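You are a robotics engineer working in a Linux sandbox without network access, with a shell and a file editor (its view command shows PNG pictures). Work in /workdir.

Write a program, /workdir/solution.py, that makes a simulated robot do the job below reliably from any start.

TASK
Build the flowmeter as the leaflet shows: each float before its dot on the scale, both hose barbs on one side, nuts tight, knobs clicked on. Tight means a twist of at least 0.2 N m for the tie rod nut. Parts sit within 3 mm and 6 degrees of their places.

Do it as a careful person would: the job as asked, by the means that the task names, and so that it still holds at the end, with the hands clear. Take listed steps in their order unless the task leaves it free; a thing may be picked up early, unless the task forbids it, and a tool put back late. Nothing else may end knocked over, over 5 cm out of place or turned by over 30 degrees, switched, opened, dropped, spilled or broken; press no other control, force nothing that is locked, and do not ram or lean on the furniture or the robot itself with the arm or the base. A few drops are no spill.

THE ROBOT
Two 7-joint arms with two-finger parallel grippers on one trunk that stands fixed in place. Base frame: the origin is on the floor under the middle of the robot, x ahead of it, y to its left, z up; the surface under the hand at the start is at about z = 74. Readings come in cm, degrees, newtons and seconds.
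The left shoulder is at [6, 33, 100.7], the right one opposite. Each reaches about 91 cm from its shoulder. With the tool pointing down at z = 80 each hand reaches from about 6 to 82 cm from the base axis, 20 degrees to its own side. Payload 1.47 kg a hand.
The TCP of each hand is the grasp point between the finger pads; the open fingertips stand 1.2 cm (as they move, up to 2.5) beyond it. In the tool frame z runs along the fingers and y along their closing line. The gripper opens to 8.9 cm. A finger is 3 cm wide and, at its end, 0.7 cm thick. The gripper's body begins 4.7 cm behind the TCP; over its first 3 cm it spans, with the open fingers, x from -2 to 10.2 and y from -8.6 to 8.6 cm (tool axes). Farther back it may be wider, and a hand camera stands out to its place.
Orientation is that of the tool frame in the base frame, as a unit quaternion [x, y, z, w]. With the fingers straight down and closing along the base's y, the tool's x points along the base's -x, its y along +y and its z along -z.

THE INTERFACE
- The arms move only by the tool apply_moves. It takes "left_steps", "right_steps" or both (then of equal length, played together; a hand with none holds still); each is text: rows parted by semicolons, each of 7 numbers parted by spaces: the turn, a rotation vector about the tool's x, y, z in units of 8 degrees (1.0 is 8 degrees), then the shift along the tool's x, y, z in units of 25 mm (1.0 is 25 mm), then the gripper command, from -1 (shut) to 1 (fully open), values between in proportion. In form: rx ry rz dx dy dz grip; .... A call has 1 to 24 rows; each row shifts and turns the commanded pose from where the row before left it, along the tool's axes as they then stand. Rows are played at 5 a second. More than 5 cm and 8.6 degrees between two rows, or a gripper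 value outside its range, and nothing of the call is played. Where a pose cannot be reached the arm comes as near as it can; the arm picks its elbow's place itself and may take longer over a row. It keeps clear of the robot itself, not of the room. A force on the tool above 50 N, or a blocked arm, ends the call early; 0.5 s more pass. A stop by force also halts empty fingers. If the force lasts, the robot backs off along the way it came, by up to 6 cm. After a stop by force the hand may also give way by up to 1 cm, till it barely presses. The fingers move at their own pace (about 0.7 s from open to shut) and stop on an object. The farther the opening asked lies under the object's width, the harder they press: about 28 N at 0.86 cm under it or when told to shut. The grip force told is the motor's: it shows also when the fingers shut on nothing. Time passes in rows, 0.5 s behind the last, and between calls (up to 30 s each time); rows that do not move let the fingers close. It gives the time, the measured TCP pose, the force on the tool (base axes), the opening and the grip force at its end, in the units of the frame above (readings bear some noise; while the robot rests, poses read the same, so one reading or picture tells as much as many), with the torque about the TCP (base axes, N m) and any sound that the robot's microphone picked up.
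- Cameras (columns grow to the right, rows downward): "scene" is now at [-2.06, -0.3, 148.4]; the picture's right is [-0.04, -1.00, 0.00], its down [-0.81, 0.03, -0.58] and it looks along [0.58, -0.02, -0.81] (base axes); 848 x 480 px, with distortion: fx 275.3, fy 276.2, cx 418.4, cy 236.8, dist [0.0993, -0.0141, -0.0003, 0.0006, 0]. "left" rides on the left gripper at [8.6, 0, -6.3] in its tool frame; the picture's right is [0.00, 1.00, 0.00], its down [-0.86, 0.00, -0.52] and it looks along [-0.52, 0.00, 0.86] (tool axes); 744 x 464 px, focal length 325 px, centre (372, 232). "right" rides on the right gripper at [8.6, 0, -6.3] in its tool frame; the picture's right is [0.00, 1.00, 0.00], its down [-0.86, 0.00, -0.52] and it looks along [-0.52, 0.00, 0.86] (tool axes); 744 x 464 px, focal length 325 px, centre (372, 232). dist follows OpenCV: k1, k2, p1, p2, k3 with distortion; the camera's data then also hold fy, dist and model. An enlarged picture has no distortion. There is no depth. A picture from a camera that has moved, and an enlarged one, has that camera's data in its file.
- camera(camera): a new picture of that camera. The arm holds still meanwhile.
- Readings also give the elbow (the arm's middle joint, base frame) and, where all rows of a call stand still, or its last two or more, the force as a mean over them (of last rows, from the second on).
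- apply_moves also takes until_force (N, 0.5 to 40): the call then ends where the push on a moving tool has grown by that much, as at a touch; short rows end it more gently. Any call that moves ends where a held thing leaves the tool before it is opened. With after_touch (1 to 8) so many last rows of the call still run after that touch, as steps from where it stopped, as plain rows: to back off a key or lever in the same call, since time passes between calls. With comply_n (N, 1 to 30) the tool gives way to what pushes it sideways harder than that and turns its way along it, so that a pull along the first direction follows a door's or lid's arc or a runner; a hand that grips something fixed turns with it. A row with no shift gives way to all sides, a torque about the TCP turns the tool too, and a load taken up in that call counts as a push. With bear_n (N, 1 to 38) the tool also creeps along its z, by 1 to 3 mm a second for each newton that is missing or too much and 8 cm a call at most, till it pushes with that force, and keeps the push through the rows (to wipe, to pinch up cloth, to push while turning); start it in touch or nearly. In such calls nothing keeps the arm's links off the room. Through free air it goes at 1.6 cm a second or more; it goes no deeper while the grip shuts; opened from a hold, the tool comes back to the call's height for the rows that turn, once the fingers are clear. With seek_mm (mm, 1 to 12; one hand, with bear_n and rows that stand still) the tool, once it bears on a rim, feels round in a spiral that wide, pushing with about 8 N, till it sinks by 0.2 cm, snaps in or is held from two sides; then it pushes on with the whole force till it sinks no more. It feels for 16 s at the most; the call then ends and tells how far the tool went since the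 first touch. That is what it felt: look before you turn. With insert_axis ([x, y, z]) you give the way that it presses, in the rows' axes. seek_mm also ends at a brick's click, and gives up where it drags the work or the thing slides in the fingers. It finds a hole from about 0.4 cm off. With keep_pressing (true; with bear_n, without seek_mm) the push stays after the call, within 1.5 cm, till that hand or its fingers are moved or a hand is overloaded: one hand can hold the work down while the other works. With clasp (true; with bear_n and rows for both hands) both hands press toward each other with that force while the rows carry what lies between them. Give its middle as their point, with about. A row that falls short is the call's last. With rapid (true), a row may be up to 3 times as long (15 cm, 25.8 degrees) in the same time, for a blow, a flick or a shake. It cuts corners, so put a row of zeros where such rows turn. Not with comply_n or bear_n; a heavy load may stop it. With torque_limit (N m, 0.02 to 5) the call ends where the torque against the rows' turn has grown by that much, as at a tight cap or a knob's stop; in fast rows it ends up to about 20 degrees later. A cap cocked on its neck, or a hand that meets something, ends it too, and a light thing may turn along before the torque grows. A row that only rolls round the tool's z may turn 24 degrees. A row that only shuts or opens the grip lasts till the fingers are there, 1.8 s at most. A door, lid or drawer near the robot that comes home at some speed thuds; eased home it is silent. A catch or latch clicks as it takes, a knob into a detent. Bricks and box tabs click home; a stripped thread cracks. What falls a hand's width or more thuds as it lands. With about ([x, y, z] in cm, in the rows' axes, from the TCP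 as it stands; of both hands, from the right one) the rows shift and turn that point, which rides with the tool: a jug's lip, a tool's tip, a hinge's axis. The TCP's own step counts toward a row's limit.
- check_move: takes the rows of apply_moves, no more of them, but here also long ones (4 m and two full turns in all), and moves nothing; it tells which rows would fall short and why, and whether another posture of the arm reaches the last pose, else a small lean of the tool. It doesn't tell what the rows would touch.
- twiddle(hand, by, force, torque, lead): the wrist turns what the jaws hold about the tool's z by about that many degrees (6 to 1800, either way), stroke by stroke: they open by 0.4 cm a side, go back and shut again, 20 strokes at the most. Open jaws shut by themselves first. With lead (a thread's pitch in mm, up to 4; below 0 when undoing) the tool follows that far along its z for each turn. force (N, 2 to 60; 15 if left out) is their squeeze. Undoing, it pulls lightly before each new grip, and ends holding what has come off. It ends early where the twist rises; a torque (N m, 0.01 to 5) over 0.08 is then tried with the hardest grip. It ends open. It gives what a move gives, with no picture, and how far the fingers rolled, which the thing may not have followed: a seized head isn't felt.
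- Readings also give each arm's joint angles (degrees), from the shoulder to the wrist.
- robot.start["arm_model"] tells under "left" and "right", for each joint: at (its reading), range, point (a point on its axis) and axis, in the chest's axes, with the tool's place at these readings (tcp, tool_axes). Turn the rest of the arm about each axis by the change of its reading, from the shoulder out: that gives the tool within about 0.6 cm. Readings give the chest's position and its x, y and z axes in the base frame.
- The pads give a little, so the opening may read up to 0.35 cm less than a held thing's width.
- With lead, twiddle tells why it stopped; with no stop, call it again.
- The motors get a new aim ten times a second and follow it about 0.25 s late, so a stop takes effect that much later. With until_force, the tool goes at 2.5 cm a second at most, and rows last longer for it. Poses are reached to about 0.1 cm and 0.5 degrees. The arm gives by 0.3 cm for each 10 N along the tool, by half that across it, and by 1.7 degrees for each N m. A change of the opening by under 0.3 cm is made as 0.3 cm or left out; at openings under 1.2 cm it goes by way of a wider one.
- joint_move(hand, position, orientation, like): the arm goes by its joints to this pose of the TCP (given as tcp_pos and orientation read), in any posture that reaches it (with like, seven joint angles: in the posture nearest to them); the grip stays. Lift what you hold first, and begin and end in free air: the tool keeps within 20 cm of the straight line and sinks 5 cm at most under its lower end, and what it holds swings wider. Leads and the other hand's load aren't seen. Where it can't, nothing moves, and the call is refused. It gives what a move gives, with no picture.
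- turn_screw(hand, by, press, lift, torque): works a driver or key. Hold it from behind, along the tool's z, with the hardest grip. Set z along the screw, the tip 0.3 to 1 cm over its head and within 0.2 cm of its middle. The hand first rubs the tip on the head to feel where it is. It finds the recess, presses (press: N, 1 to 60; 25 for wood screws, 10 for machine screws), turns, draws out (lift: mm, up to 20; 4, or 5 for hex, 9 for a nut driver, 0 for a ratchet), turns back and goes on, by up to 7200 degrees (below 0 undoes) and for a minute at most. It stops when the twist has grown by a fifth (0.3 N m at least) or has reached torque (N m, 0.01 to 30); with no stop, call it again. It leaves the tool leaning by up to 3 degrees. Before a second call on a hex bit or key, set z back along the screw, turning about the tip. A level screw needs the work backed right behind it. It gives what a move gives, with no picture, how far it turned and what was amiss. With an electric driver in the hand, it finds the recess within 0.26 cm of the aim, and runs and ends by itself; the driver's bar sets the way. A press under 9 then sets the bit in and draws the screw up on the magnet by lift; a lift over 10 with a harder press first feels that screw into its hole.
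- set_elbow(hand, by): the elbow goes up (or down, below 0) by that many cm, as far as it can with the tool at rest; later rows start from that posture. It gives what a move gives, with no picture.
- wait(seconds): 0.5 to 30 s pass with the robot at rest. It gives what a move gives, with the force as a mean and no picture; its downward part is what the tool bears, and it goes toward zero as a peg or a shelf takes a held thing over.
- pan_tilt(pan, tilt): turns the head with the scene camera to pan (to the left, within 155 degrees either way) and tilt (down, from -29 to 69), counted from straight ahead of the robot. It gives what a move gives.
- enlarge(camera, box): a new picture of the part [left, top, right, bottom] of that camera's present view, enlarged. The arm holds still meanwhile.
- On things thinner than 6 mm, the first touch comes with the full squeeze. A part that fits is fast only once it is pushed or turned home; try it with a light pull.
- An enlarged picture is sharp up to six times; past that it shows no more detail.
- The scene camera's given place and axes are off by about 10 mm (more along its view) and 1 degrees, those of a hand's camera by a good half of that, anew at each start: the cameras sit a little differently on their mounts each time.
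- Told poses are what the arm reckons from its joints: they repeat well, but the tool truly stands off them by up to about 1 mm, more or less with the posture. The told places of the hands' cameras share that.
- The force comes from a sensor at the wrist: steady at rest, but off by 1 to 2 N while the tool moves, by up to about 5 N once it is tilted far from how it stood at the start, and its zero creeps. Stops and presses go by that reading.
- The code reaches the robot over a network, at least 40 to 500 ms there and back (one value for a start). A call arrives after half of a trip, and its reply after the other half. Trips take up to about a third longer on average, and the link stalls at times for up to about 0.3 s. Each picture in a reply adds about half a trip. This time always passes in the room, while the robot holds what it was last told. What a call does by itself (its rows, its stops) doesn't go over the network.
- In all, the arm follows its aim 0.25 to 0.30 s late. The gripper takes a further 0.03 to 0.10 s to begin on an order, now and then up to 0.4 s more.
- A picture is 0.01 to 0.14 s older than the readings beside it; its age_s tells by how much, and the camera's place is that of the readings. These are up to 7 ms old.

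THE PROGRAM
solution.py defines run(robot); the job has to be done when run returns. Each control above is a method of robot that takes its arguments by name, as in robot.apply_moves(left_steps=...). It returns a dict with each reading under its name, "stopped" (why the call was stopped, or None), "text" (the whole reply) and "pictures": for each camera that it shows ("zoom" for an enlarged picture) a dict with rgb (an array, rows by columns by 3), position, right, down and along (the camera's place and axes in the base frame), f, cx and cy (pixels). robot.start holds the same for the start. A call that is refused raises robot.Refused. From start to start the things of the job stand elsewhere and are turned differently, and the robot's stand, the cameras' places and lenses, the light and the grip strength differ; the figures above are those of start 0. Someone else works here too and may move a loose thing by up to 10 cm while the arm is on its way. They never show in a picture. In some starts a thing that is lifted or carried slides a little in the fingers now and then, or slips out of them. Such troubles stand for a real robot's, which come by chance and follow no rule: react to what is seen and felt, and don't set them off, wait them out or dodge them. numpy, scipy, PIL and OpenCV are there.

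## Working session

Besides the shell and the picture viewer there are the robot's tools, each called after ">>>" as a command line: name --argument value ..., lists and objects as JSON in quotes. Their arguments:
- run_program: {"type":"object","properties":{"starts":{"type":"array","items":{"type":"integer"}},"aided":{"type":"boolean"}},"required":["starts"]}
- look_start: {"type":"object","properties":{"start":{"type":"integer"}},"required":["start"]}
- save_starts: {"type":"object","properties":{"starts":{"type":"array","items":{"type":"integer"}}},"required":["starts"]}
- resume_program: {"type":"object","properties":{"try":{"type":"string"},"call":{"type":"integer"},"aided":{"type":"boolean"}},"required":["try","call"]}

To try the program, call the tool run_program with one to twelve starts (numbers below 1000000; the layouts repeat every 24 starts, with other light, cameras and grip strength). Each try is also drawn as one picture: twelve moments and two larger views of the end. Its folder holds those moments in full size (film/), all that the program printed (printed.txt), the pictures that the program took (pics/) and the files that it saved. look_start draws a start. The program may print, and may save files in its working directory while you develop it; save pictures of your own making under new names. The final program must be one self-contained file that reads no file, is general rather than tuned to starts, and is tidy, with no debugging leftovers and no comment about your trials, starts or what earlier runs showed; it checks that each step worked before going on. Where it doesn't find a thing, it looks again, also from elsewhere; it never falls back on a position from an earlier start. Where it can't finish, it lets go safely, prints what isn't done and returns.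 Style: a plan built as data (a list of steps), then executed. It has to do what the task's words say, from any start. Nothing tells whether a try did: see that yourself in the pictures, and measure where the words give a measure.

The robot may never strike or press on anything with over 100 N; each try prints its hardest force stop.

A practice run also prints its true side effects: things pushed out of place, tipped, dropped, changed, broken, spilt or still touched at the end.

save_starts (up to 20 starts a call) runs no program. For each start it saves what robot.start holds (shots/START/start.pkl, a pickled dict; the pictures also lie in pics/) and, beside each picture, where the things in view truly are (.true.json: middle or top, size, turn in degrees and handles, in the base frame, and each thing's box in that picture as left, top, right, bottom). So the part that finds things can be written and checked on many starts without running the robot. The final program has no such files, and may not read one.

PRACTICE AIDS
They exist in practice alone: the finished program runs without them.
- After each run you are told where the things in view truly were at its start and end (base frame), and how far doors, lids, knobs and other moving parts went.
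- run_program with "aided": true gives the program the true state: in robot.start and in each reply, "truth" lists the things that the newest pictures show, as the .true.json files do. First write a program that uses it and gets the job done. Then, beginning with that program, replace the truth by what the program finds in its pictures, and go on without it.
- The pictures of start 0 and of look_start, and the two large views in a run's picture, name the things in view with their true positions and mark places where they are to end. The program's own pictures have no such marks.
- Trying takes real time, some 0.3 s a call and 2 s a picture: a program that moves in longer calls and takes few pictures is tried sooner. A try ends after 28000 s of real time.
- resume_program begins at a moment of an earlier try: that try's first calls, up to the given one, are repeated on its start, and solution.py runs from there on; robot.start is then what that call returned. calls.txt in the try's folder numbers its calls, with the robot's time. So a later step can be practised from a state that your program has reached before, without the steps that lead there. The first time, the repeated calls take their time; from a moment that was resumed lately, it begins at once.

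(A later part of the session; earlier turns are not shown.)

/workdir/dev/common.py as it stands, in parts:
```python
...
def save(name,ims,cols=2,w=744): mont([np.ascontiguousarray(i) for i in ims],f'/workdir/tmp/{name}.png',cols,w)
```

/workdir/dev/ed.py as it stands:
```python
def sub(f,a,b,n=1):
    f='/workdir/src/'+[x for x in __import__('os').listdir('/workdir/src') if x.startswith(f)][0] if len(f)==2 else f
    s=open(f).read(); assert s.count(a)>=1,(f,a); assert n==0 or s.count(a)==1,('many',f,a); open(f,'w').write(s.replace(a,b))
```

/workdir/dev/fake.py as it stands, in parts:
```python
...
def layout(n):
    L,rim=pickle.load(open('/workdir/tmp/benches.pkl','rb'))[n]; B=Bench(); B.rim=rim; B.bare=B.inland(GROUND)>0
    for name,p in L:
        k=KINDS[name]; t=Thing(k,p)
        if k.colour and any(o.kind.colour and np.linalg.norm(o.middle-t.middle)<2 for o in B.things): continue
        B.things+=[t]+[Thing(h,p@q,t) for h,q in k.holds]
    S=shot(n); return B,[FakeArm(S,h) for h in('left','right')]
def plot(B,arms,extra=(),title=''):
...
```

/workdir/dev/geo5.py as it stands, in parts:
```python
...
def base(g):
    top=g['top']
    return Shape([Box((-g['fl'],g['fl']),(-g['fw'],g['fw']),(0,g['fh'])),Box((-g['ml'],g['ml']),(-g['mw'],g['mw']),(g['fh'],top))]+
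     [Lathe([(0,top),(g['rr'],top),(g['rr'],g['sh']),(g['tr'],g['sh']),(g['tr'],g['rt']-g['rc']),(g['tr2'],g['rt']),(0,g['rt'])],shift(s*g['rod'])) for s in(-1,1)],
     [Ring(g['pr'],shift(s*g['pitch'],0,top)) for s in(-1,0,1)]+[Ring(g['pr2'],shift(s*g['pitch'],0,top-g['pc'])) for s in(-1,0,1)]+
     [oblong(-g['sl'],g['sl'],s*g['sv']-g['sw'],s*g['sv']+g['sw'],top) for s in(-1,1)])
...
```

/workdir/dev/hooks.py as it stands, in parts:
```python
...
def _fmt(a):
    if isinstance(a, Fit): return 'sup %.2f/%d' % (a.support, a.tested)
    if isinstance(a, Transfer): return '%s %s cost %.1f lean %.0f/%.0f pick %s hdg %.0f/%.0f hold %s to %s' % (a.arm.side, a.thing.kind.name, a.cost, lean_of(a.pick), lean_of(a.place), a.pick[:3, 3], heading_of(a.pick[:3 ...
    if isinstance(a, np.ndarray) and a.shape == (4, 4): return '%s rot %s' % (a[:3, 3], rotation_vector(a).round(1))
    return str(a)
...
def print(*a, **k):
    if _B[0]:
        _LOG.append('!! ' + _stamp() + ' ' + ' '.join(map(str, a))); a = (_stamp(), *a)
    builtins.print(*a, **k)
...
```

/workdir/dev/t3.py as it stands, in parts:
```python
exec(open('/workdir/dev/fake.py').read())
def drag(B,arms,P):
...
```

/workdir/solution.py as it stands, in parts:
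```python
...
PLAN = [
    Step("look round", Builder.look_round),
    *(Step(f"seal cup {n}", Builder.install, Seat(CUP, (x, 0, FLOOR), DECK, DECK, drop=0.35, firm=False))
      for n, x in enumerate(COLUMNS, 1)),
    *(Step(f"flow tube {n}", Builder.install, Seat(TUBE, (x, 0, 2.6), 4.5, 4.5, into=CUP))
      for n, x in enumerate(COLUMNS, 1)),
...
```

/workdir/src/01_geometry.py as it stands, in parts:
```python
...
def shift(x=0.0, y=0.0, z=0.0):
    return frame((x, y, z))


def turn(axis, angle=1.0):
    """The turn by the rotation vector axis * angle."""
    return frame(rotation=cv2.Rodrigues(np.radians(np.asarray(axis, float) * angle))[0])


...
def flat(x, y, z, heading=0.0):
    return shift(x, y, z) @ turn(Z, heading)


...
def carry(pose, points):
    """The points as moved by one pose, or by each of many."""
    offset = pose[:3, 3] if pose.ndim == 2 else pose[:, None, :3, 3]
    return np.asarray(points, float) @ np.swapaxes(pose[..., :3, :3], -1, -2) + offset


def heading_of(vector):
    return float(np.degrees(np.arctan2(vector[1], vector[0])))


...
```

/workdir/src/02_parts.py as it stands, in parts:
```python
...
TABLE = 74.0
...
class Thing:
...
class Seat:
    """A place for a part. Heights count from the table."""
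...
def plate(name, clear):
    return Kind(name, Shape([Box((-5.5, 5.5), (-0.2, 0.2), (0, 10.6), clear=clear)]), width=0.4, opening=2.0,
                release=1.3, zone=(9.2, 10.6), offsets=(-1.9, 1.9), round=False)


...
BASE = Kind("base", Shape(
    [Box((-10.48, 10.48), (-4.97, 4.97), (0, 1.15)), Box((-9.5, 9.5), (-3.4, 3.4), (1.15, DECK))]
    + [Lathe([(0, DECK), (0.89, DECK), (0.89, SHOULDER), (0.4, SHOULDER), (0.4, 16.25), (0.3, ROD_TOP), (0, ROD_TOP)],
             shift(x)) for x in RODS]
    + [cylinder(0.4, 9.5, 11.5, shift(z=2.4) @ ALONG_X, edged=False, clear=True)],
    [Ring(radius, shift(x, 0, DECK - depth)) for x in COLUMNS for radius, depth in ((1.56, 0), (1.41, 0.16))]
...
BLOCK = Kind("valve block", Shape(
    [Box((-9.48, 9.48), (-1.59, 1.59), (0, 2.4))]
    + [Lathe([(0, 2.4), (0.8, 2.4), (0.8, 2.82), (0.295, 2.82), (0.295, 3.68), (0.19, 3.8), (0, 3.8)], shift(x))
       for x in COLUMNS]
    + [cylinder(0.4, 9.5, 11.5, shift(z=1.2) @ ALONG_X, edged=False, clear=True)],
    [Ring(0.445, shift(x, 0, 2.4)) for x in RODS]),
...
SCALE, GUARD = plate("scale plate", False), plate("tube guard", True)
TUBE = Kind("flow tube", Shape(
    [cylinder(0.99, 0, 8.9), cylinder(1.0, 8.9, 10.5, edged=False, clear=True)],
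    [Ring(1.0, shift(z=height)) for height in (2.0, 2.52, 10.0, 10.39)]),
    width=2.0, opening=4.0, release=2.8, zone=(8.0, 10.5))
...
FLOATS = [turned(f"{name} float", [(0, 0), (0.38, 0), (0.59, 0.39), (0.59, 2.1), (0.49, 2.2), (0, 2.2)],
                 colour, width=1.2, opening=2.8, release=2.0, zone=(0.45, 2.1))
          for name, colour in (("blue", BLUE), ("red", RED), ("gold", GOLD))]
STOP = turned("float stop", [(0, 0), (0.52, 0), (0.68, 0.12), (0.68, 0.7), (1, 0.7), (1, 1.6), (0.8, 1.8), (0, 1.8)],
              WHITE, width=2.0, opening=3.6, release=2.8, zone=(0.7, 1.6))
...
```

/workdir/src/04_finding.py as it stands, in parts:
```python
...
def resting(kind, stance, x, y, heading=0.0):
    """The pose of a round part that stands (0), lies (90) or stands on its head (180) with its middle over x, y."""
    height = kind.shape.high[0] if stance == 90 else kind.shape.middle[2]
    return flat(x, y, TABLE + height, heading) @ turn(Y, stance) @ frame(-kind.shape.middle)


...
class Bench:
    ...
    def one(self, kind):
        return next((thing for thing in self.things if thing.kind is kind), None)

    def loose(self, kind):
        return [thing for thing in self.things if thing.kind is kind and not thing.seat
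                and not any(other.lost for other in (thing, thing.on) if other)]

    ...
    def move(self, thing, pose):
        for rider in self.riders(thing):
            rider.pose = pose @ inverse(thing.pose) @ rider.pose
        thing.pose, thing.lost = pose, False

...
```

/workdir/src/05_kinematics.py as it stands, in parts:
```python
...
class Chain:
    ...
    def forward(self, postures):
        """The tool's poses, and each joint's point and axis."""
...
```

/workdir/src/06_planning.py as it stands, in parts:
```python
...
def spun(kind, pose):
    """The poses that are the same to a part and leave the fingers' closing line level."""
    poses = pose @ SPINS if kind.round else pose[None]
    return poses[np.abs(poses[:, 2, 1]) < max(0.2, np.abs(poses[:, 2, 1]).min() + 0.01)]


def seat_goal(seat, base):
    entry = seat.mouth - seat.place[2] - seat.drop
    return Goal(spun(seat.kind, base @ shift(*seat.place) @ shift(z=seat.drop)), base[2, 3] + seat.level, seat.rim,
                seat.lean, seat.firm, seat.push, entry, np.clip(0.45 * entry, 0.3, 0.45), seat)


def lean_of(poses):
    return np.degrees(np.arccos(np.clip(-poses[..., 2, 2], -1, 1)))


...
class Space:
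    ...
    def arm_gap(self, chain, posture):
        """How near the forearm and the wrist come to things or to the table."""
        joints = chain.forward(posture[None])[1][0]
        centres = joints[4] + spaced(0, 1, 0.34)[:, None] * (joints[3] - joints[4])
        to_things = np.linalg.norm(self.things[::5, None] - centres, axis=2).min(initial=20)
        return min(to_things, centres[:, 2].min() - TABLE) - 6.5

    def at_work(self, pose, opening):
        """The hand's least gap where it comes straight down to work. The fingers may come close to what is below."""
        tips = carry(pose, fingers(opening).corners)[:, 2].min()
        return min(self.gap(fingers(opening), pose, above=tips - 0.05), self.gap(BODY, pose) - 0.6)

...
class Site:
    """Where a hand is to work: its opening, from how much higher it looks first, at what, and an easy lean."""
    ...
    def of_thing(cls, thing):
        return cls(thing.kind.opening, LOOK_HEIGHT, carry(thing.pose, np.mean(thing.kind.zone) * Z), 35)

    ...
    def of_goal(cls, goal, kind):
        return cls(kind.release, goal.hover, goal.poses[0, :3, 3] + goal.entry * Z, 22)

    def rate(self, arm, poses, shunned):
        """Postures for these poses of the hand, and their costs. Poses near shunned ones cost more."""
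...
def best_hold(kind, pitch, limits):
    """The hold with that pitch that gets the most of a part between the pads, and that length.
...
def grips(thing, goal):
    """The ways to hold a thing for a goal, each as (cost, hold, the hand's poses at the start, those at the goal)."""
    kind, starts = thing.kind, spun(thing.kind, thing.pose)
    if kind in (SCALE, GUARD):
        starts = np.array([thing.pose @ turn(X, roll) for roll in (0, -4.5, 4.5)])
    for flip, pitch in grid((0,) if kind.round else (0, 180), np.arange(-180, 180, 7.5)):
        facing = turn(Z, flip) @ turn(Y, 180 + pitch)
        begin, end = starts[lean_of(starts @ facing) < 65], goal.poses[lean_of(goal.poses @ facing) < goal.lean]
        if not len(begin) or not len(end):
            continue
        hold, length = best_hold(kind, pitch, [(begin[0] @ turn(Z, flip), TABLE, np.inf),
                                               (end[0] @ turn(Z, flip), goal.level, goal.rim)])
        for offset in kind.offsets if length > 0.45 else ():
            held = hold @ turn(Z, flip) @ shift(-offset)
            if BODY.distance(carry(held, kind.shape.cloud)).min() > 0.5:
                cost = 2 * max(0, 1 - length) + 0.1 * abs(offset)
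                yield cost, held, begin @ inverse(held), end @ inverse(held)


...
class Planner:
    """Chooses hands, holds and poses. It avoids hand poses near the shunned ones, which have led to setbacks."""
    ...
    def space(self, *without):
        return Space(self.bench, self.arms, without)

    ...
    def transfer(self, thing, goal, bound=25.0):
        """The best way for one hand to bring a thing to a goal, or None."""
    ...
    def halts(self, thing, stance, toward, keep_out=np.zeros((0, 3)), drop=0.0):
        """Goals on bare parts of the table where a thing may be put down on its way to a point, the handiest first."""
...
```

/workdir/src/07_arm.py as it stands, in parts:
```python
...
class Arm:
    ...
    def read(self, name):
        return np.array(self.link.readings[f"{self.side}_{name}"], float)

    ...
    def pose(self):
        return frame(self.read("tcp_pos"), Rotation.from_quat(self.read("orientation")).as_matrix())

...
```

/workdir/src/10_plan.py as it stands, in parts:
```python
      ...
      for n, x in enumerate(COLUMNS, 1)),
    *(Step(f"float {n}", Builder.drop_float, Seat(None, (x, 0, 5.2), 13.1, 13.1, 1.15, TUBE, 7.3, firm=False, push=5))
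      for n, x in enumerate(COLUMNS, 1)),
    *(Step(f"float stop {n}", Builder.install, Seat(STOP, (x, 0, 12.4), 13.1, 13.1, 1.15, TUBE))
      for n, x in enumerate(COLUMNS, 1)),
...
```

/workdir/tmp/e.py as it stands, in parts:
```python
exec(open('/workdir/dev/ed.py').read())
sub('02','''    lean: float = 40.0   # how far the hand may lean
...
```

```bash
cd /workdir && cat > tmp/d.py <<'EOF'
exec(open('/workdir/dev/fake.py').read())
B,arms=layout(0); P=Planner(B,arms); base=B.one(BASE)
for kind,s in ((FLOATS[0],replace(PLAN[8].seat,kind=FLOATS[0])),(STOP,PLAN[11].seat)):
    th=Thing(kind,resting(kind,90,45,20,0)); g=seat_goal(s,base.pose)
    st=spun(kind,th.pose); print(len(st), st[:,2,:3])
    for pitch in np.arange(-180,180,7.5):
        f=turn(Y,180+pitch); b=st[lean_of(st@f)<65]; e=g.poses[lean_of(g.poses@f)<g.lean]
        if len(b) and len(e):
            h,l=best_hold(kind,pitch,[(b[0],TABLE,np.inf),(e[0],g.level,g.rim)]); print(pitch,lean_of(b@f),lean_of(e[0]@f),l,h[:3,3])
print(B.loose(FLOATS[0])[0].pose)
EOF
python tmp/d.py
```

```text
2 [[-1.  0.  0.]
 [ 1.  0.  0.]]
-67.5 [22.5] 67.5 0.0 [-0.936  0.     3.855]
-60.0 [30.] 60.00000000000001 0.0 [-1.103  0.     3.721]
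-52.5 [37.5] 52.5 0.0 [-1.252  0.     3.567]
-45.0 [45.] 45.00000000000001 0.0 [-1.379  0.     3.394]
-37.5 [52.5] 37.50000000000001 0.25 [-0.15  0.    3.76]
-30.0 [60.] 29.999999999999993 0.35000000000000003 [-0.406  0.     3.727]
30.0 [60.] 30.000000000000004 0.35000000000000003 [0.406 0.    3.727]
37.5 [52.5] 37.5 0.25 [0.12 0.   3.8 ]
45.0 [45.] 44.999999999999986 0.0 [-2.864  0.     3.112]
52.5 [37.5] 52.499999999999986 0.0 [-3.037  0.     2.824]
60.0 [30.] 59.99999999999997 0.0 [-2.452  0.     3.464]
67.5 [22.5] 67.50000000000003 0.0 [-2.571  0.     3.229]
2 [[-1.  0.  0.]
 [ 1.  0.  0.]]
-67.5 [22.5] 67.5 0.0 [-0.705  0.     3.959]
-60.0 [30.] 60.00000000000001 0.0 [-0.887  0.     3.855]
-52.5 [37.5] 52.5 0.0 [-1.053  0.     3.728]
-45.0 [45.] 45.00000000000001 0.0 [-1.202  0.     3.58 ]
-37.5 [52.5] 37.50000000000001 0.0 [-1.33   0.     3.414]
-30.0 [60.] 29.999999999999993 0.0 [-1.436  0.     3.233]
30.0 [60.] 30.000000000000004 0.0 [-2.161  0.     3.062]
37.5 [52.5] 37.5 0.0 [-2.335  0.     2.934]
45.0 [45.] 44.999999999999986 0.0 [-2.51   0.     2.767]
52.5 [37.5] 52.499999999999986 0.0 [-2.64   0.     2.528]
60.0 [30.] 59.99999999999997 0.0 [-2.019  0.     3.223]
67.5 [22.5] 67.50000000000003 0.0 [-2.109  0.     3.047]
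[[-0.    -0.07  -0.998 41.997]
 [ 0.    -0.998  0.07  15.423]
 [-1.     0.     0.    74.6  ]
 [ 0.     0.     0.     1.   ]]
```

```bash
cd /workdir && python - <<'EOF'
exec(open('/workdir/dev/ed.py').read())
sub('10','''Seat(None, (x, 0, 5.2), 13.1, 13.1, 1.15, TUBE, 7.3, firm=False, push=5))''','''Seat(None, (x, 0, 5.2), 13.1, 13.1, 0.85, TUBE, 7.3, firm=False, push=5))''')
sub('10','13.1, 13.1, 1.15, TUBE))','13.1, 13.1, 0.45, TUBE))')
sub('06','if length > 0.45 else','if length > 0.28 else')
EOF
python tmp/d.py | grep -v " 0.0 \["; cat > tmp/d2.py <<'EOF'
exec(open('/workdir/dev/fake.py').read())
B,arms=layout(21); P=Planner(B,arms); base=B.one(BASE); B.move(base,flat(58,-12,74,-70))
th=B.one(SCALE); print(th.pose[:3,3],heading_of(th.pose[:3,0]),arms[1].chain.shoulder)
g=seat_goal(PLAN[15].seat,base.pose); site=Site.of_thing(th); sp=P.space(th)
for c,h,b,e in grips(th,g):
    po,co=site.rate(arms[1],b,())
    if np.isfinite(co).any(): print(round(c,2),h[:3,3],lean_of(b),co,[round(sp.at_work(p,2.0),2) for p in b])
EOF
python tmp/d2.py
```

```text
2 [[-1.  0.  0.]
 [ 1.  0.  0.]]
-52.5 [37.5] 52.5 0.25 [0.324 0.    3.566]
-45.0 [45.] 45.00000000000001 0.30000000000000004 [0.127 0.    3.656]
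-37.5 [52.5] 37.50000000000001 0.25 [-0.181  0.     3.721]
-30.0 [60.] 29.999999999999993 0.35000000000000003 [-0.456  0.     3.64 ]
30.0 [60.] 30.000000000000004 0.35000000000000003 [0.481 0.    3.597]
37.5 [52.5] 37.5 0.25 [0.211 0.    3.681]
45.0 [45.] 44.999999999999986 0.30000000000000004 [-0.127  0.     3.656]
52.5 [37.5] 52.499999999999986 0.25 [-0.324  0.     3.566]
2 [[-1.  0.  0.]
 [ 1.  0.  0.]]
-52.5 [37.5] 52.5 0.15000000000000002 [0.647 0.    3.319]
-45.0 [45.] 45.00000000000001 0.30000000000000004 [0.283 0.    3.368]
-37.5 [52.5] 37.50000000000001 0.45 [-0.361  0.     3.363]
-30.0 [60.] 29.999999999999993 0.45 [-0.204  0.     3.446]
30.0 [60.] 30.000000000000004 0.45 [0.204 0.    3.446]
37.5 [52.5] 37.5 0.45 [0.361 0.    3.363]
45.0 [45.] 44.999999999999986 0.30000000000000004 [-0.283  0.     3.368]
52.5 [37.5] 52.499999999999986 0.15000000000000002 [-0.647  0.     3.319]
[[-0.    -0.07  -0.998 41.997]
 [ 0.    -0.998  0.07  15.423]
 [-1.     0.     0.    74.6  ]
 [ 0.     0.     0.     1.   ]]
[ 79.523 -29.69   74.6  ] -98.0 [  6.023 -32.998 100.69 ]
0.19 [-5.548  0.    10.064] [22.5   22.923 22.923] [  inf   inf 5.438] [np.float64(2.4), np.float64(2.4), np.float64(1.67)]
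0.19 [-2.037  0.    11.518] [22.5   22.923 22.923] [  inf   inf 5.358] [np.float64(2.4), np.float64(2.4), np.float64(1.66)]
0.19 [-6.609  0.     9.32 ] [30.    30.305 30.305] [  inf   inf 5.711] [np.float64(2.34), np.float64(2.4), np.float64(1.47)]
0.19 [-3.319  0.    11.22 ] [30.    30.305 30.305] [  inf   inf 5.713] [np.float64(2.35), np.float64(2.4), np.float64(1.49)]
0.19 [-7.506  0.     8.476] [37.5  37.73 37.73] [  inf   inf 6.169] [np.float64(1.93), np.float64(2.39), np.float64(1.31)]
0.19 [-4.492  0.    10.79 ] [37.5  37.73 37.73] [  inf   inf 6.243] [np.float64(1.93), np.float64(2.38), np.float64(1.29)]
0.19 [-8.352  0.     7.458] [45.    45.176 45.176] [  inf   inf 6.801] [np.float64(1.42), np.float64(1.91), np.float64(0.99)]
0.19 [-5.665  0.    10.145] [45.    45.176 45.176] [  inf   inf 6.939] [np.float64(1.52), np.float64(1.96), np.float64(1.12)]
0.19 [8.352 0.    7.458] [45.    45.176 45.176] [ inf  inf 6.73] [np.float64(1.42), np.float64(1.91), np.float64(0.99)]
0.19 [ 5.665 -0.    10.145] [45.    45.176 45.176] [  inf   inf 6.861] [np.float64(1.52), np.float64(1.96), np.float64(1.12)]
0.19 [7.506 0.    8.476] [37.5  37.73 37.73] [  inf   inf 6.115] [np.float64(1.93), np.float64(2.39), np.float64(1.31)]
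0.19 [ 4.492 -0.    10.79 ] [37.5  37.73 37.73] [  inf   inf 6.181] [np.float64(1.93), np.float64(2.38), np.float64(1.29)]
0.19 [6.609 0.    9.32 ] [30.    30.305 30.305] [  inf   inf 5.678] [np.float64(2.34), np.float64(2.4), np.float64(1.47)]
0.19 [ 3.319 -0.    11.22 ] [30.    30.305 30.305] [  inf   inf 5.669] [np.float64(2.35), np.float64(2.4), np.float64(1.49)]
0.19 [ 5.548  0.    10.064] [22.5   22.923 22.923] [  inf   inf 5.428] [np.float64(2.4), np.float64(2.4), np.float64(1.67)]
0.19 [ 2.037 -0.    11.518] [22.5   22.923 22.923] [  inf   inf 5.335] [np.float64(2.4), np.float64(2.4), np.float64(1.66)]
```

```bash
cd /workdir && cat > tmp/d2.py <<'EOF'
import sys; sys.argv=['x']
exec(open('/workdir/dev/t3.py').read())
B,arms=layout(21); P=Planner(B,arms); base=B.one(BASE); print(drag(B,arms,P)); print(base.pose[:3,3],heading_of(base.pose[:3,0]))
th=B.one(SCALE); c=arms[1].chain; print(c.range, np.linalg.norm(c.points[3]-c.points[0])+np.linalg.norm(c.points[4]-c.points[3]))
q=np.array([[0,10,0,e,0,80,0.] for e in (0,10,20,30,40,50)]); print(np.linalg.norm(c.forward(q)[1][:,4]-c.shoulder,axis=1))
g=seat_goal(PLAN[15].seat,base.pose); site=Site.of_thing(th); end=Site.of_goal(g,SCALE); sp=P.space(th)
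for c,h,b,e in grips(th,g):
    po,co=site.rate(arms[1],b,())
    if np.isfinite(co).any(): print(h[:3,3],lean_of(e),end.rate(arms[1],e,())[1],np.linalg.norm(carry(e[0],-24.7*Z)-arms[1].chain.shoulder),round(sp.at_work(e[0],1.3),2))
EOF
python tmp/d2.py
```

```text
['clear block', 'clear cup', 'tow 20 l30 (1468->205)', 'clear cup', 'clear stop', 'tow 14 r23 (205->95)', 'tow 14 r23 (95->0)']
[60.548 -4.768 74.   ] 106.02732967083043
[[-175.  175.]
 [-116.  118.]
 [-175.  175.]
 [  -3.  181.]
 [-175.  175.]
 [ -95.  178.]
 [-175.  175.]] 64.88207691246683
[63.598 64.473 64.862 64.76  64.168 63.092]
[-5.548  0.    10.064] [22.5] [2.089] 61.73782320562119 2.32
[-2.037  0.    11.518] [22.5] [2.154] 63.086818053034456 0.38
[-6.609  0.     9.32 ] [30.] [2.981] 62.61430031765043 1.07
[-3.319  0.    11.22 ] [30.] [3.151] 64.12922115783033 -0.46
[-7.506  0.     8.476] [37.5] [4.178] 63.55971698995617 0.28
[-4.492  0.    10.79 ] [37.5] [4.48] 65.22502541557623 -1.23
[-8.352  0.     7.458] [45.] [5.676] 64.49270722756445 0.02
[-5.665  0.    10.145] [45.] [6.118] 66.28330507599728 -1.74
[8.352 0.    7.458] [45.] [5.519] 64.49270722756445 0.03
[ 5.665 -0.    10.145] [45.] [5.959] 66.28330507599728 -1.74
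[7.506 0.    8.476] [37.5] [4.036] 63.55971698995618 0.38
[ 4.492 -0.    10.79 ] [37.5] [4.332] 65.22502541557623 -1.23
[6.609 0.    9.32 ] [30.] [2.854] 62.614300317650425 0.45
[ 3.319 -0.    11.22 ] [30.] [3.017] 64.12922115783032 -0.46
[ 5.548  0.    10.064] [22.5] [1.979] 61.73782320562118 0.36
[ 2.037 -0.    11.518] [22.5] [2.034] 63.08681805303446 0.38
```

```bash
cd /workdir && python - <<'EOF'
exec(open('/workdir/dev/ed.py').read())
sub('02','''zone=(9.2, 10.6), offsets=(-1.9, 1.9), round=False)''','''zone=(9.2, 10.6), offsets=(-2.7, -2.3, -1.9, -1.5, -1.1, 1.1, 1.5, 1.9, 2.3, 2.7),
                round=False)''')
EOF
export OMP_NUM_THREADS=1 OPENBLAS_NUM_THREADS=1; (python dev/t3.py 0 14 18 all > tmp/a.txt 2>&1 &  python dev/t3.py 17 21 > tmp/b.txt 2>&1; wait); sort -n tmp/a.txt tmp/b.txt
```

```text
0 39s seal cup 1:r 23/23 6.2  | seal cup 2:r 7/7 3.4  | seal cup 3:r 30/30 8.1  | flow tube 1:l 0/0 2.1  | flow tube 2:l 0/0 1.3  | flow tube 3:l 0/0 2.4  | float 1:FAIL | float 2:l 0/0 1.9  | float 3:l 0/0 1.6  | stop 1:r 0/0 2.5  | stop 2:l 0/0 2.4  | stop 3:l 0/0 2.5  | tube guard:r 0/0 4.3  | scale plate:r 0/0 3.7  | valve block:r 0/0 2.0  | nut 1:r 0/0 1.6  | nut 2:r 0/0 1.6  | knob 1:r 0/0 1.7  | knob 2:r 0/0 1.7  | knob 3:r 0/0 2.3 
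14 21s clear float | tow 4 r38 (273->473) | tow 18 r23 (473->1) | seal cup 1:r 23/23 6.2  | seal cup 2:r 7/7 3.1  | seal cup 3:r 30/30 9.0  | flow tube 1:l 0/0 2.2  | flow tube 2:l 0/0 1.9  | flow tube 3:l 0/0 3.8  | float 1:r 0/0 1.7  | float 2:l 7/7 2.2  | float 3:l 7/7 2.4  | stop 1:l 0/0 3.0  | stop 2:r 8/8 3.9  | stop 3:l 8/7 4.9  | tube guard:r 0/0 5.5  | scale plate:r 5/0 7.7  | valve block:r 0/0 2.1  | nut 1:r 0/0 1.6  | nut 2:r 0/0 1.9  | knob 1:r 0/0 1.8  | knob 2:[r 8/8 2.3 0s]r 0/0 1.7  | knob 3:[r 8/8 2.3 1s]r 0/0 1.1 
17 16s seal cup 1:l 23/23 6.5  | seal cup 3:r 23/23 7.3  | stop 3:[r 60/30 7.9 2s]r 52/38 10.9  | tube guard:r 0/0 4.3 
18 18s tow 4 l23 (10->0) | seal cup 1:r 23/23 6.4  | seal cup 2:r 7/7 3.2  | seal cup 3:r 23/23 7.5  | flow tube 1:l 7/7 3.1  | flow tube 2:l 0/0 2.9  | flow tube 3:l 0/0 3.5  | float 1:l 30/30 5.4  | float 2:l 7/7 2.3  | float 3:l 0/0 2.4  | stop 1:l 7/7 3.5  | stop 2:l 7/7 2.6  | stop 3:l 8/7 3.7  | tube guard:r 0/0 5.9  | scale plate:r 5/0 8.6  | valve block:l 23/22 6.1  | nut 1:r 0/0 1.6  | nut 2:l 0/0 1.7  | knob 1:r 0/0 1.6  | knob 2:r 0/0 1.7  | knob 3:[l 22/22 4.3 0s]l 0/0 2.2 
21 29s clear block | clear cup | tow 20 l30 (1468->205) | clear cup | clear stop | tow 14 r23 (205->95) | tow 14 r23 (95->0) | seal cup 1:r 23/23 6.5  | seal cup 3:r 23/23 7.2  | flow tube 3:l 7/8 5.4  | float 3:l 30/30 4.6  | tube guard:r 0/0 6.1  | scale plate:FAIL
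```

```bash
cd /workdir && cat > tmp/d2.py <<'EOF'
import sys; sys.argv=['x']
exec(open('/workdir/dev/t3.py').read())
def fill(B,base,upto):
    for st in PLAN[2:upto]:
        s=st.seat; k=s.kind or FLOATS[0]; B.things.append(Thing(k,base.pose@shift(*s.place),base,s))
def why(P,th,g):
    site=Site.of_thing(th); end=Site.of_goal(g,th.kind); sp=P.space(th)
    for c,h,b,e in grips(th,g):
      for arm in P.arms:
        po,co=site.rate(arm,b,()); qo,ce=end.rate(arm,e,())
        if np.isfinite(co).any() and np.isfinite(ce).any():
            i=np.argmin(co); j=np.argmin(ce)
            print(arm.side,h[:3,3],'lean',lean_of(b[i]).round(),lean_of(e[j]).round(),'cost %.1f %.1f'%(co[i],ce[j]),'gap %.2f %.2f'%(sp.at_work(b[i],site.opening),sp.at_work(e[j],end.opening)),'arm %.1f %.1f'%(sp.arm_gap(arm.chain,po[i]),sp.arm_gap(arm.chain,qo[j])))
B,arms=layout(21); P=Planner(B,arms); base=B.one(BASE); B.move(base,flat(60.548,-4.768,74,106.03)); B.things=[t for t in B.things if t.kind is not BLOCK and not t.kind.colour]; fill(B,base,15)
why(P,B.one(SCALE),seat_goal(PLAN[15].seat,base.pose))
B,arms=layout(0); P=Planner(B,arms); base=B.one(BASE); fill(B,base,8); th=B.one(FLOATS[0]); g=seat_goal(replace(PLAN[8].seat,kind=FLOATS[0]),base.pose)
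why(P,th,g)
print(th.pose[:3,3],base.pose[:3,3]); 
for h in list(P.halts(th,90,base.middle))[:3]: 
    print(h.poses[0][:3,3],len(h.poses),_fmt(P.transfer(th,h)))
save('m',[plot(B,arms)],1,600)
EOF
python tmp/d2.py 2>&1 | cut -c1-200 | awk 'NR<=14 || !/^right.*lean (30|38|45)/' | head -60
```

```text
right [-0.35   0.    11.736] lean 16.0 15.0 cost 5.2 1.5 gap 1.83 -0.17 arm 13.5 13.5
right [ 0.037  0.    11.839] lean 16.0 15.0 cost 5.2 1.5 gap 1.83 -0.27 arm 13.5 13.5
right [-5.917  0.     9.911] lean 23.0 22.0 cost 5.5 2.1 gap 1.67 0.09 arm 13.5 13.5
right [-5.548  0.    10.064] lean 23.0 22.0 cost 5.4 2.1 gap 1.67 -0.17 arm 13.5 13.5
right [-5.178  0.    10.217] lean 23.0 22.0 cost 5.4 2.1 gap 1.66 -0.19 arm 13.5 13.5
right [-4.808  0.    10.37 ] lean 23.0 22.0 cost 5.4 2.1 gap 1.66 -0.30 arm 13.5 13.5
right [-2.776  0.    11.212] lean 23.0 22.0 cost 5.4 2.1 gap 1.68 -0.12 arm 13.5 13.5
right [-2.406  0.    11.365] lean 23.0 22.0 cost 5.4 2.1 gap 1.66 0.09 arm 13.5 13.5
right [-2.037  0.    11.518] lean 23.0 22.0 cost 5.4 2.2 gap 1.66 -0.17 arm 13.5 13.5
right [-1.667  0.    11.671] lean 23.0 22.0 cost 5.4 2.2 gap 1.67 -0.19 arm 13.5 13.5
right [-1.298  0.    11.824] lean 23.0 22.0 cost 5.4 2.2 gap 1.66 -0.30 arm 13.5 13.5
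right [-7.302  0.     8.92 ] lean 30.0 30.0 cost 5.7 3.0 gap 1.49 -0.05 arm 13.5 13.5
right [-6.956  0.     9.12 ] lean 30.0 30.0 cost 5.7 3.0 gap 1.47 -0.17 arm 13.5 13.5
right [-6.609  0.     9.32 ] lean 30.0 30.0 cost 5.7 3.0 gap 1.47 -0.17 arm 13.5 13.5
right [5.917 0.    9.911] lean 23.0 23.0 cost 5.4 2.0 gap 1.67 0.09 arm 13.5 13.5
right [ 5.548  0.    10.064] lean 23.0 23.0 cost 5.4 2.0 gap 1.67 -0.17 arm 13.5 13.5
right [ 5.178  0.    10.217] lean 23.0 23.0 cost 5.4 2.0 gap 1.66 -0.19 arm 13.5 13.5
right [ 4.808  0.    10.37 ] lean 23.0 23.0 cost 5.4 2.0 gap 1.66 -0.30 arm 13.5 13.5
right [ 2.776 -0.    11.212] lean 23.0 23.0 cost 5.3 2.0 gap 1.68 -0.12 arm 13.5 13.5
right [ 2.406 -0.    11.365] lean 23.0 23.0 cost 5.3 2.0 gap 1.66 0.09 arm 13.5 13.5
right [ 2.037 -0.    11.518] lean 23.0 23.0 cost 5.3 2.0 gap 1.66 -0.17 arm 13.5 13.5
right [ 1.667 -0.    11.671] lean 23.0 23.0 cost 5.3 2.0 gap 1.67 -0.19 arm 13.5 13.5
right [ 1.298 -0.    11.824] lean 23.0 23.0 cost 5.3 2.1 gap 1.66 -0.30 arm 13.5 13.5
right [ 0.35  -0.    11.736] lean 16.0 15.0 cost 5.2 1.4 gap 1.83 -0.17 arm 13.5 13.5
right [-0.037 -0.    11.839] lean 16.0 15.0 cost 5.2 1.4 gap 1.83 -0.27 arm 13.5 13.5
left [0.127 0.    3.656] lean 45.0 45.0 cost 3.9 5.3 gap 0.03 0.38 arm 13.5 13.5
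left [-0.456  0.     3.64 ] lean 60.0 30.0 cost 5.2 2.9 gap -0.12 0.38 arm 9.2 13.5
right [-0.456  0.     3.64 ] lean 60.0 30.0 cost 4.9 2.8 gap -0.12 -0.17 arm 13.5 13.5
left [0.481 0.    3.597] lean 60.0 30.0 cost 4.9 2.6 gap -4.25 0.02 arm 9.2 13.5
right [0.481 0.    3.597] lean 60.0 30.0 cost 4.5 2.7 gap -4.25 0.36 arm 13.5 13.5
left [-0.127  0.     3.656] lean 45.0 45.0 cost 3.7 5.0 gap -0.90 0.02 arm 13.5 13.5
[41.997 15.423 74.6  ] [53.47  -3.495 74.   ]
[ 44.15 -12.75  74.59] 10 None
[ 37.4  -15.75  74.59] 16 None
[46.55  10.297 74.59 ] 14 None
```

```bash
cd /workdir && ls && wc -l src/*.py && cat build.py && cat dev/hooks.py
```

```text
build.py
dev
mont.py
old
pics
runs
shots
solution.py
src
start0
tmp
   266 src/01_geometry.py
   169 src/02_parts.py
   250 src/03_fitting.py
   232 src/04_finding.py
    66 src/05_kinematics.py
   402 src/06_planning.py
   162 src/07_arm.py
   148 src/08_cell.py
   342 src/09_skills.py
    58 src/10_plan.py
  2095 total
"""build.py [final] [first=STEP] [last=STEP] [skip=a,b] [from=RUNDIR]"""
import glob,sys,pickle,base64,zlib,re
o=dict(a.split('=') if '=' in a else (a,1) for a in sys.argv[1:])
s=''.join(open(f).read() for f in sorted(glob.glob('/workdir/src/[0-9]*.py')))
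if 'final' in o:
    s=s.replace("    steps = begin(builder, PLAN)  # DEV\n","").replace("for step in steps:","for step in PLAN:").replace("enumerate(steps)","enumerate(PLAN)")
    s=''.join(l for l in s.splitlines(True) if not l.rstrip().endswith('# DEV'))
else:
    res=None
    if 'from' in o:
        d=pickle.load(open(glob.glob('/workdir/runs/'+o['from']+'*/rec.pkl')[0],'rb'))['states'][o['first']]; res=base64.b64encode(zlib.compress(pickle.dumps(d))).decode(); print('resume at call',d['calls'])
    s+=open('/workdir/dev/hooks.py').read()+'RESUME, FIRST, LAST, SKIP = %r, %r, %r, %r\n'%(res,o.get('first'),o.get('last'),[k for k in o.get('skip','').split(',') if k])
open('/workdir/solution.py','w').write(s); compile(s,'s','exec'); print(len(s.splitlines()),'lines')


# DEV hooks
import pickle, base64, zlib, time, builtins, traceback
np.set_printoptions(precision=2, suppress=True, linewidth=200)
_B = [None]; _REC = []; _LOG = []; _LOGGING = [False]
def extra(reply):
    return [l[:120] for l in reply['text'].split('\n') if l and not l.startswith(('left', 'right', 'time_s', 'chest', 'head pan'))]
def _fmt(a):
    if isinstance(a, Fit): return 'sup %.2f/%d' % (a.support, a.tested)
    if isinstance(a, Transfer): return '%s %s cost %.1f lean %.0f/%.0f pick %s hdg %.0f/%.0f hold %s to %s' % (a.arm.side, a.thing.kind.name, a.cost, lean_of(a.pick), lean_of(a.place), a.pick[:3, 3], heading_of(a.pick[:3, 0]), heading_of(a.place[:3, 0]), a.hold[:3, 3], a.place[:3, 3])
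    if isinstance(a, np.ndarray) and a.shape == (4, 4): return '%s rot %s' % (a[:3, 3], rotation_vector(a).round(1))
    return str(a)
def _stamp():
    return '[%d %.0fs]' % (len(_REC), _B[0].link.readings['time_s']) if _B[0] else ''
def log(*a):
    line = ' '.join(['  ', _stamp(), *map(_fmt, a)])
    _LOG.append(line)
    if _LOGGING[0]: builtins.print(line)
def print(*a, **k):
    if _B[0]:
        _LOG.append('!! ' + _stamp() + ' ' + ' '.join(map(str, a))); a = (_stamp(), *a)
    builtins.print(*a, **k)
_KINDS = {k.name: k for k in SMALL + LARGE + [TUBE, SCALE, GUARD]}
def _dump(b, full=True):
    T = b.bench.things; seats = [s.seat for s in PLAN]
    ix = lambda t: next((k for k, o in enumerate(T) if o is t), None)
    return dict(calls=len(_REC), things=[(t.kind.name, t.pose.copy(), ix(t.on), next((k for k, s in enumerate(seats) if s and s.place == t.seat.place), None) if t.seat else None, t.lost) for t in T],
                bare=np.packbits(b.bench.bare) if full else None, rim=b.bench.rim, dots={x: k.name for x, k in b.bench.dots.items()}, ahead=b.ahead,
                loads=[a.load and (a.load.kind.name, a.load.pose.copy()) for a in b.arms],
                arms=[dict(aim=a.aim, opening=a.opening, parked=a.parked, mount=a.mount, table=a.table, lens=a.lens) for a in b.arms])
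def _load(b, d):
    T = [Thing(_KINDS[n], p, None, None if s is None else PLAN[s].seat, l) for n, p, o, s, l in d['things']]
    for t, e in zip(T, d['things']): t.on = None if e[2] is None else T[e[2]]
    b.bench.things = T; b.bench.rim = d['rim']; b.bench.dots = {x: _KINDS[n] for x, n in d.get('dots', {}).items()}; b.ahead = d['ahead']; b.watch = None
    if d['bare'] is not None: b.bench.bare = np.unpackbits(d['bare'])[:len(GROUND)] > 0
    for a, e in zip(b.arms, d['arms']): a.__dict__.update(e)
_STATES = {}
def mark(b, step):
    _STATES[step.name] = _dump(b)
    _LOG.append('== %s  call %d  t %.0f cpu %.0f' % (step.name, len(_REC), b.link.readings['time_s'], time.process_time()))
_call = Link.call
def _rec_call(self, control, **kw):
    r = _call(self, control, **kw)
    e = {k: v for k, v in r.items() if k not in ('pictures', 'arm_model')}
    e['pictures'] = {c: {**{k: v for k, v in p.items() if k != 'rgb'}, 'sum': int(np.asarray(p['rgb'], np.int64).sum())} for c, p in r.get('pictures', {}).items()}
    _REC.append(dict(control=control, kw=kw, reply=e, aims=[a.aim for a in _B[0].arms], state=_dump(_B[0], False) if control in ('camera', 'enlarge') else None))
    x = [l for l in extra(r) if control in ('apply_moves', 'set_elbow', 'joint_move') and 'changed by as much' not in l]
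    if x: log('  robot:', x)
    return r
Link.call = _rec_call
def begin(b, plan):
    _B[0] = b
    if RESUME:
        d = pickle.loads(zlib.decompress(base64.b64decode(RESUME))); _load(b, d)
    names = [s.name for s in plan]
    return [s for s in plan[names.index(FIRST) if FIRST else 0:names.index(LAST) + 1 if LAST else None] if not any(s.name.startswith(k) for k in SKIP)]
_run = run
def run(robot):
    t = time.process_time()
    try:
        _run(robot)
    except Exception:
        print(traceback.format_exc()[-900:])
    finally:
        b = _B[0]; _STATES['end'] = _dump(b)
        print('END cpu %.0f' % (time.process_time() - t))
        start = {k: v for k, v in robot.start.items() if k != 'pictures'}
        open('log.txt', 'w').write('\n'.join(_LOG) + '\n')
        pickle.dump(dict(start=start, calls=_REC, states=_STATES, opts=(RESUME, FIRST, LAST, SKIP)), open('rec.pkl', 'wb'))
```

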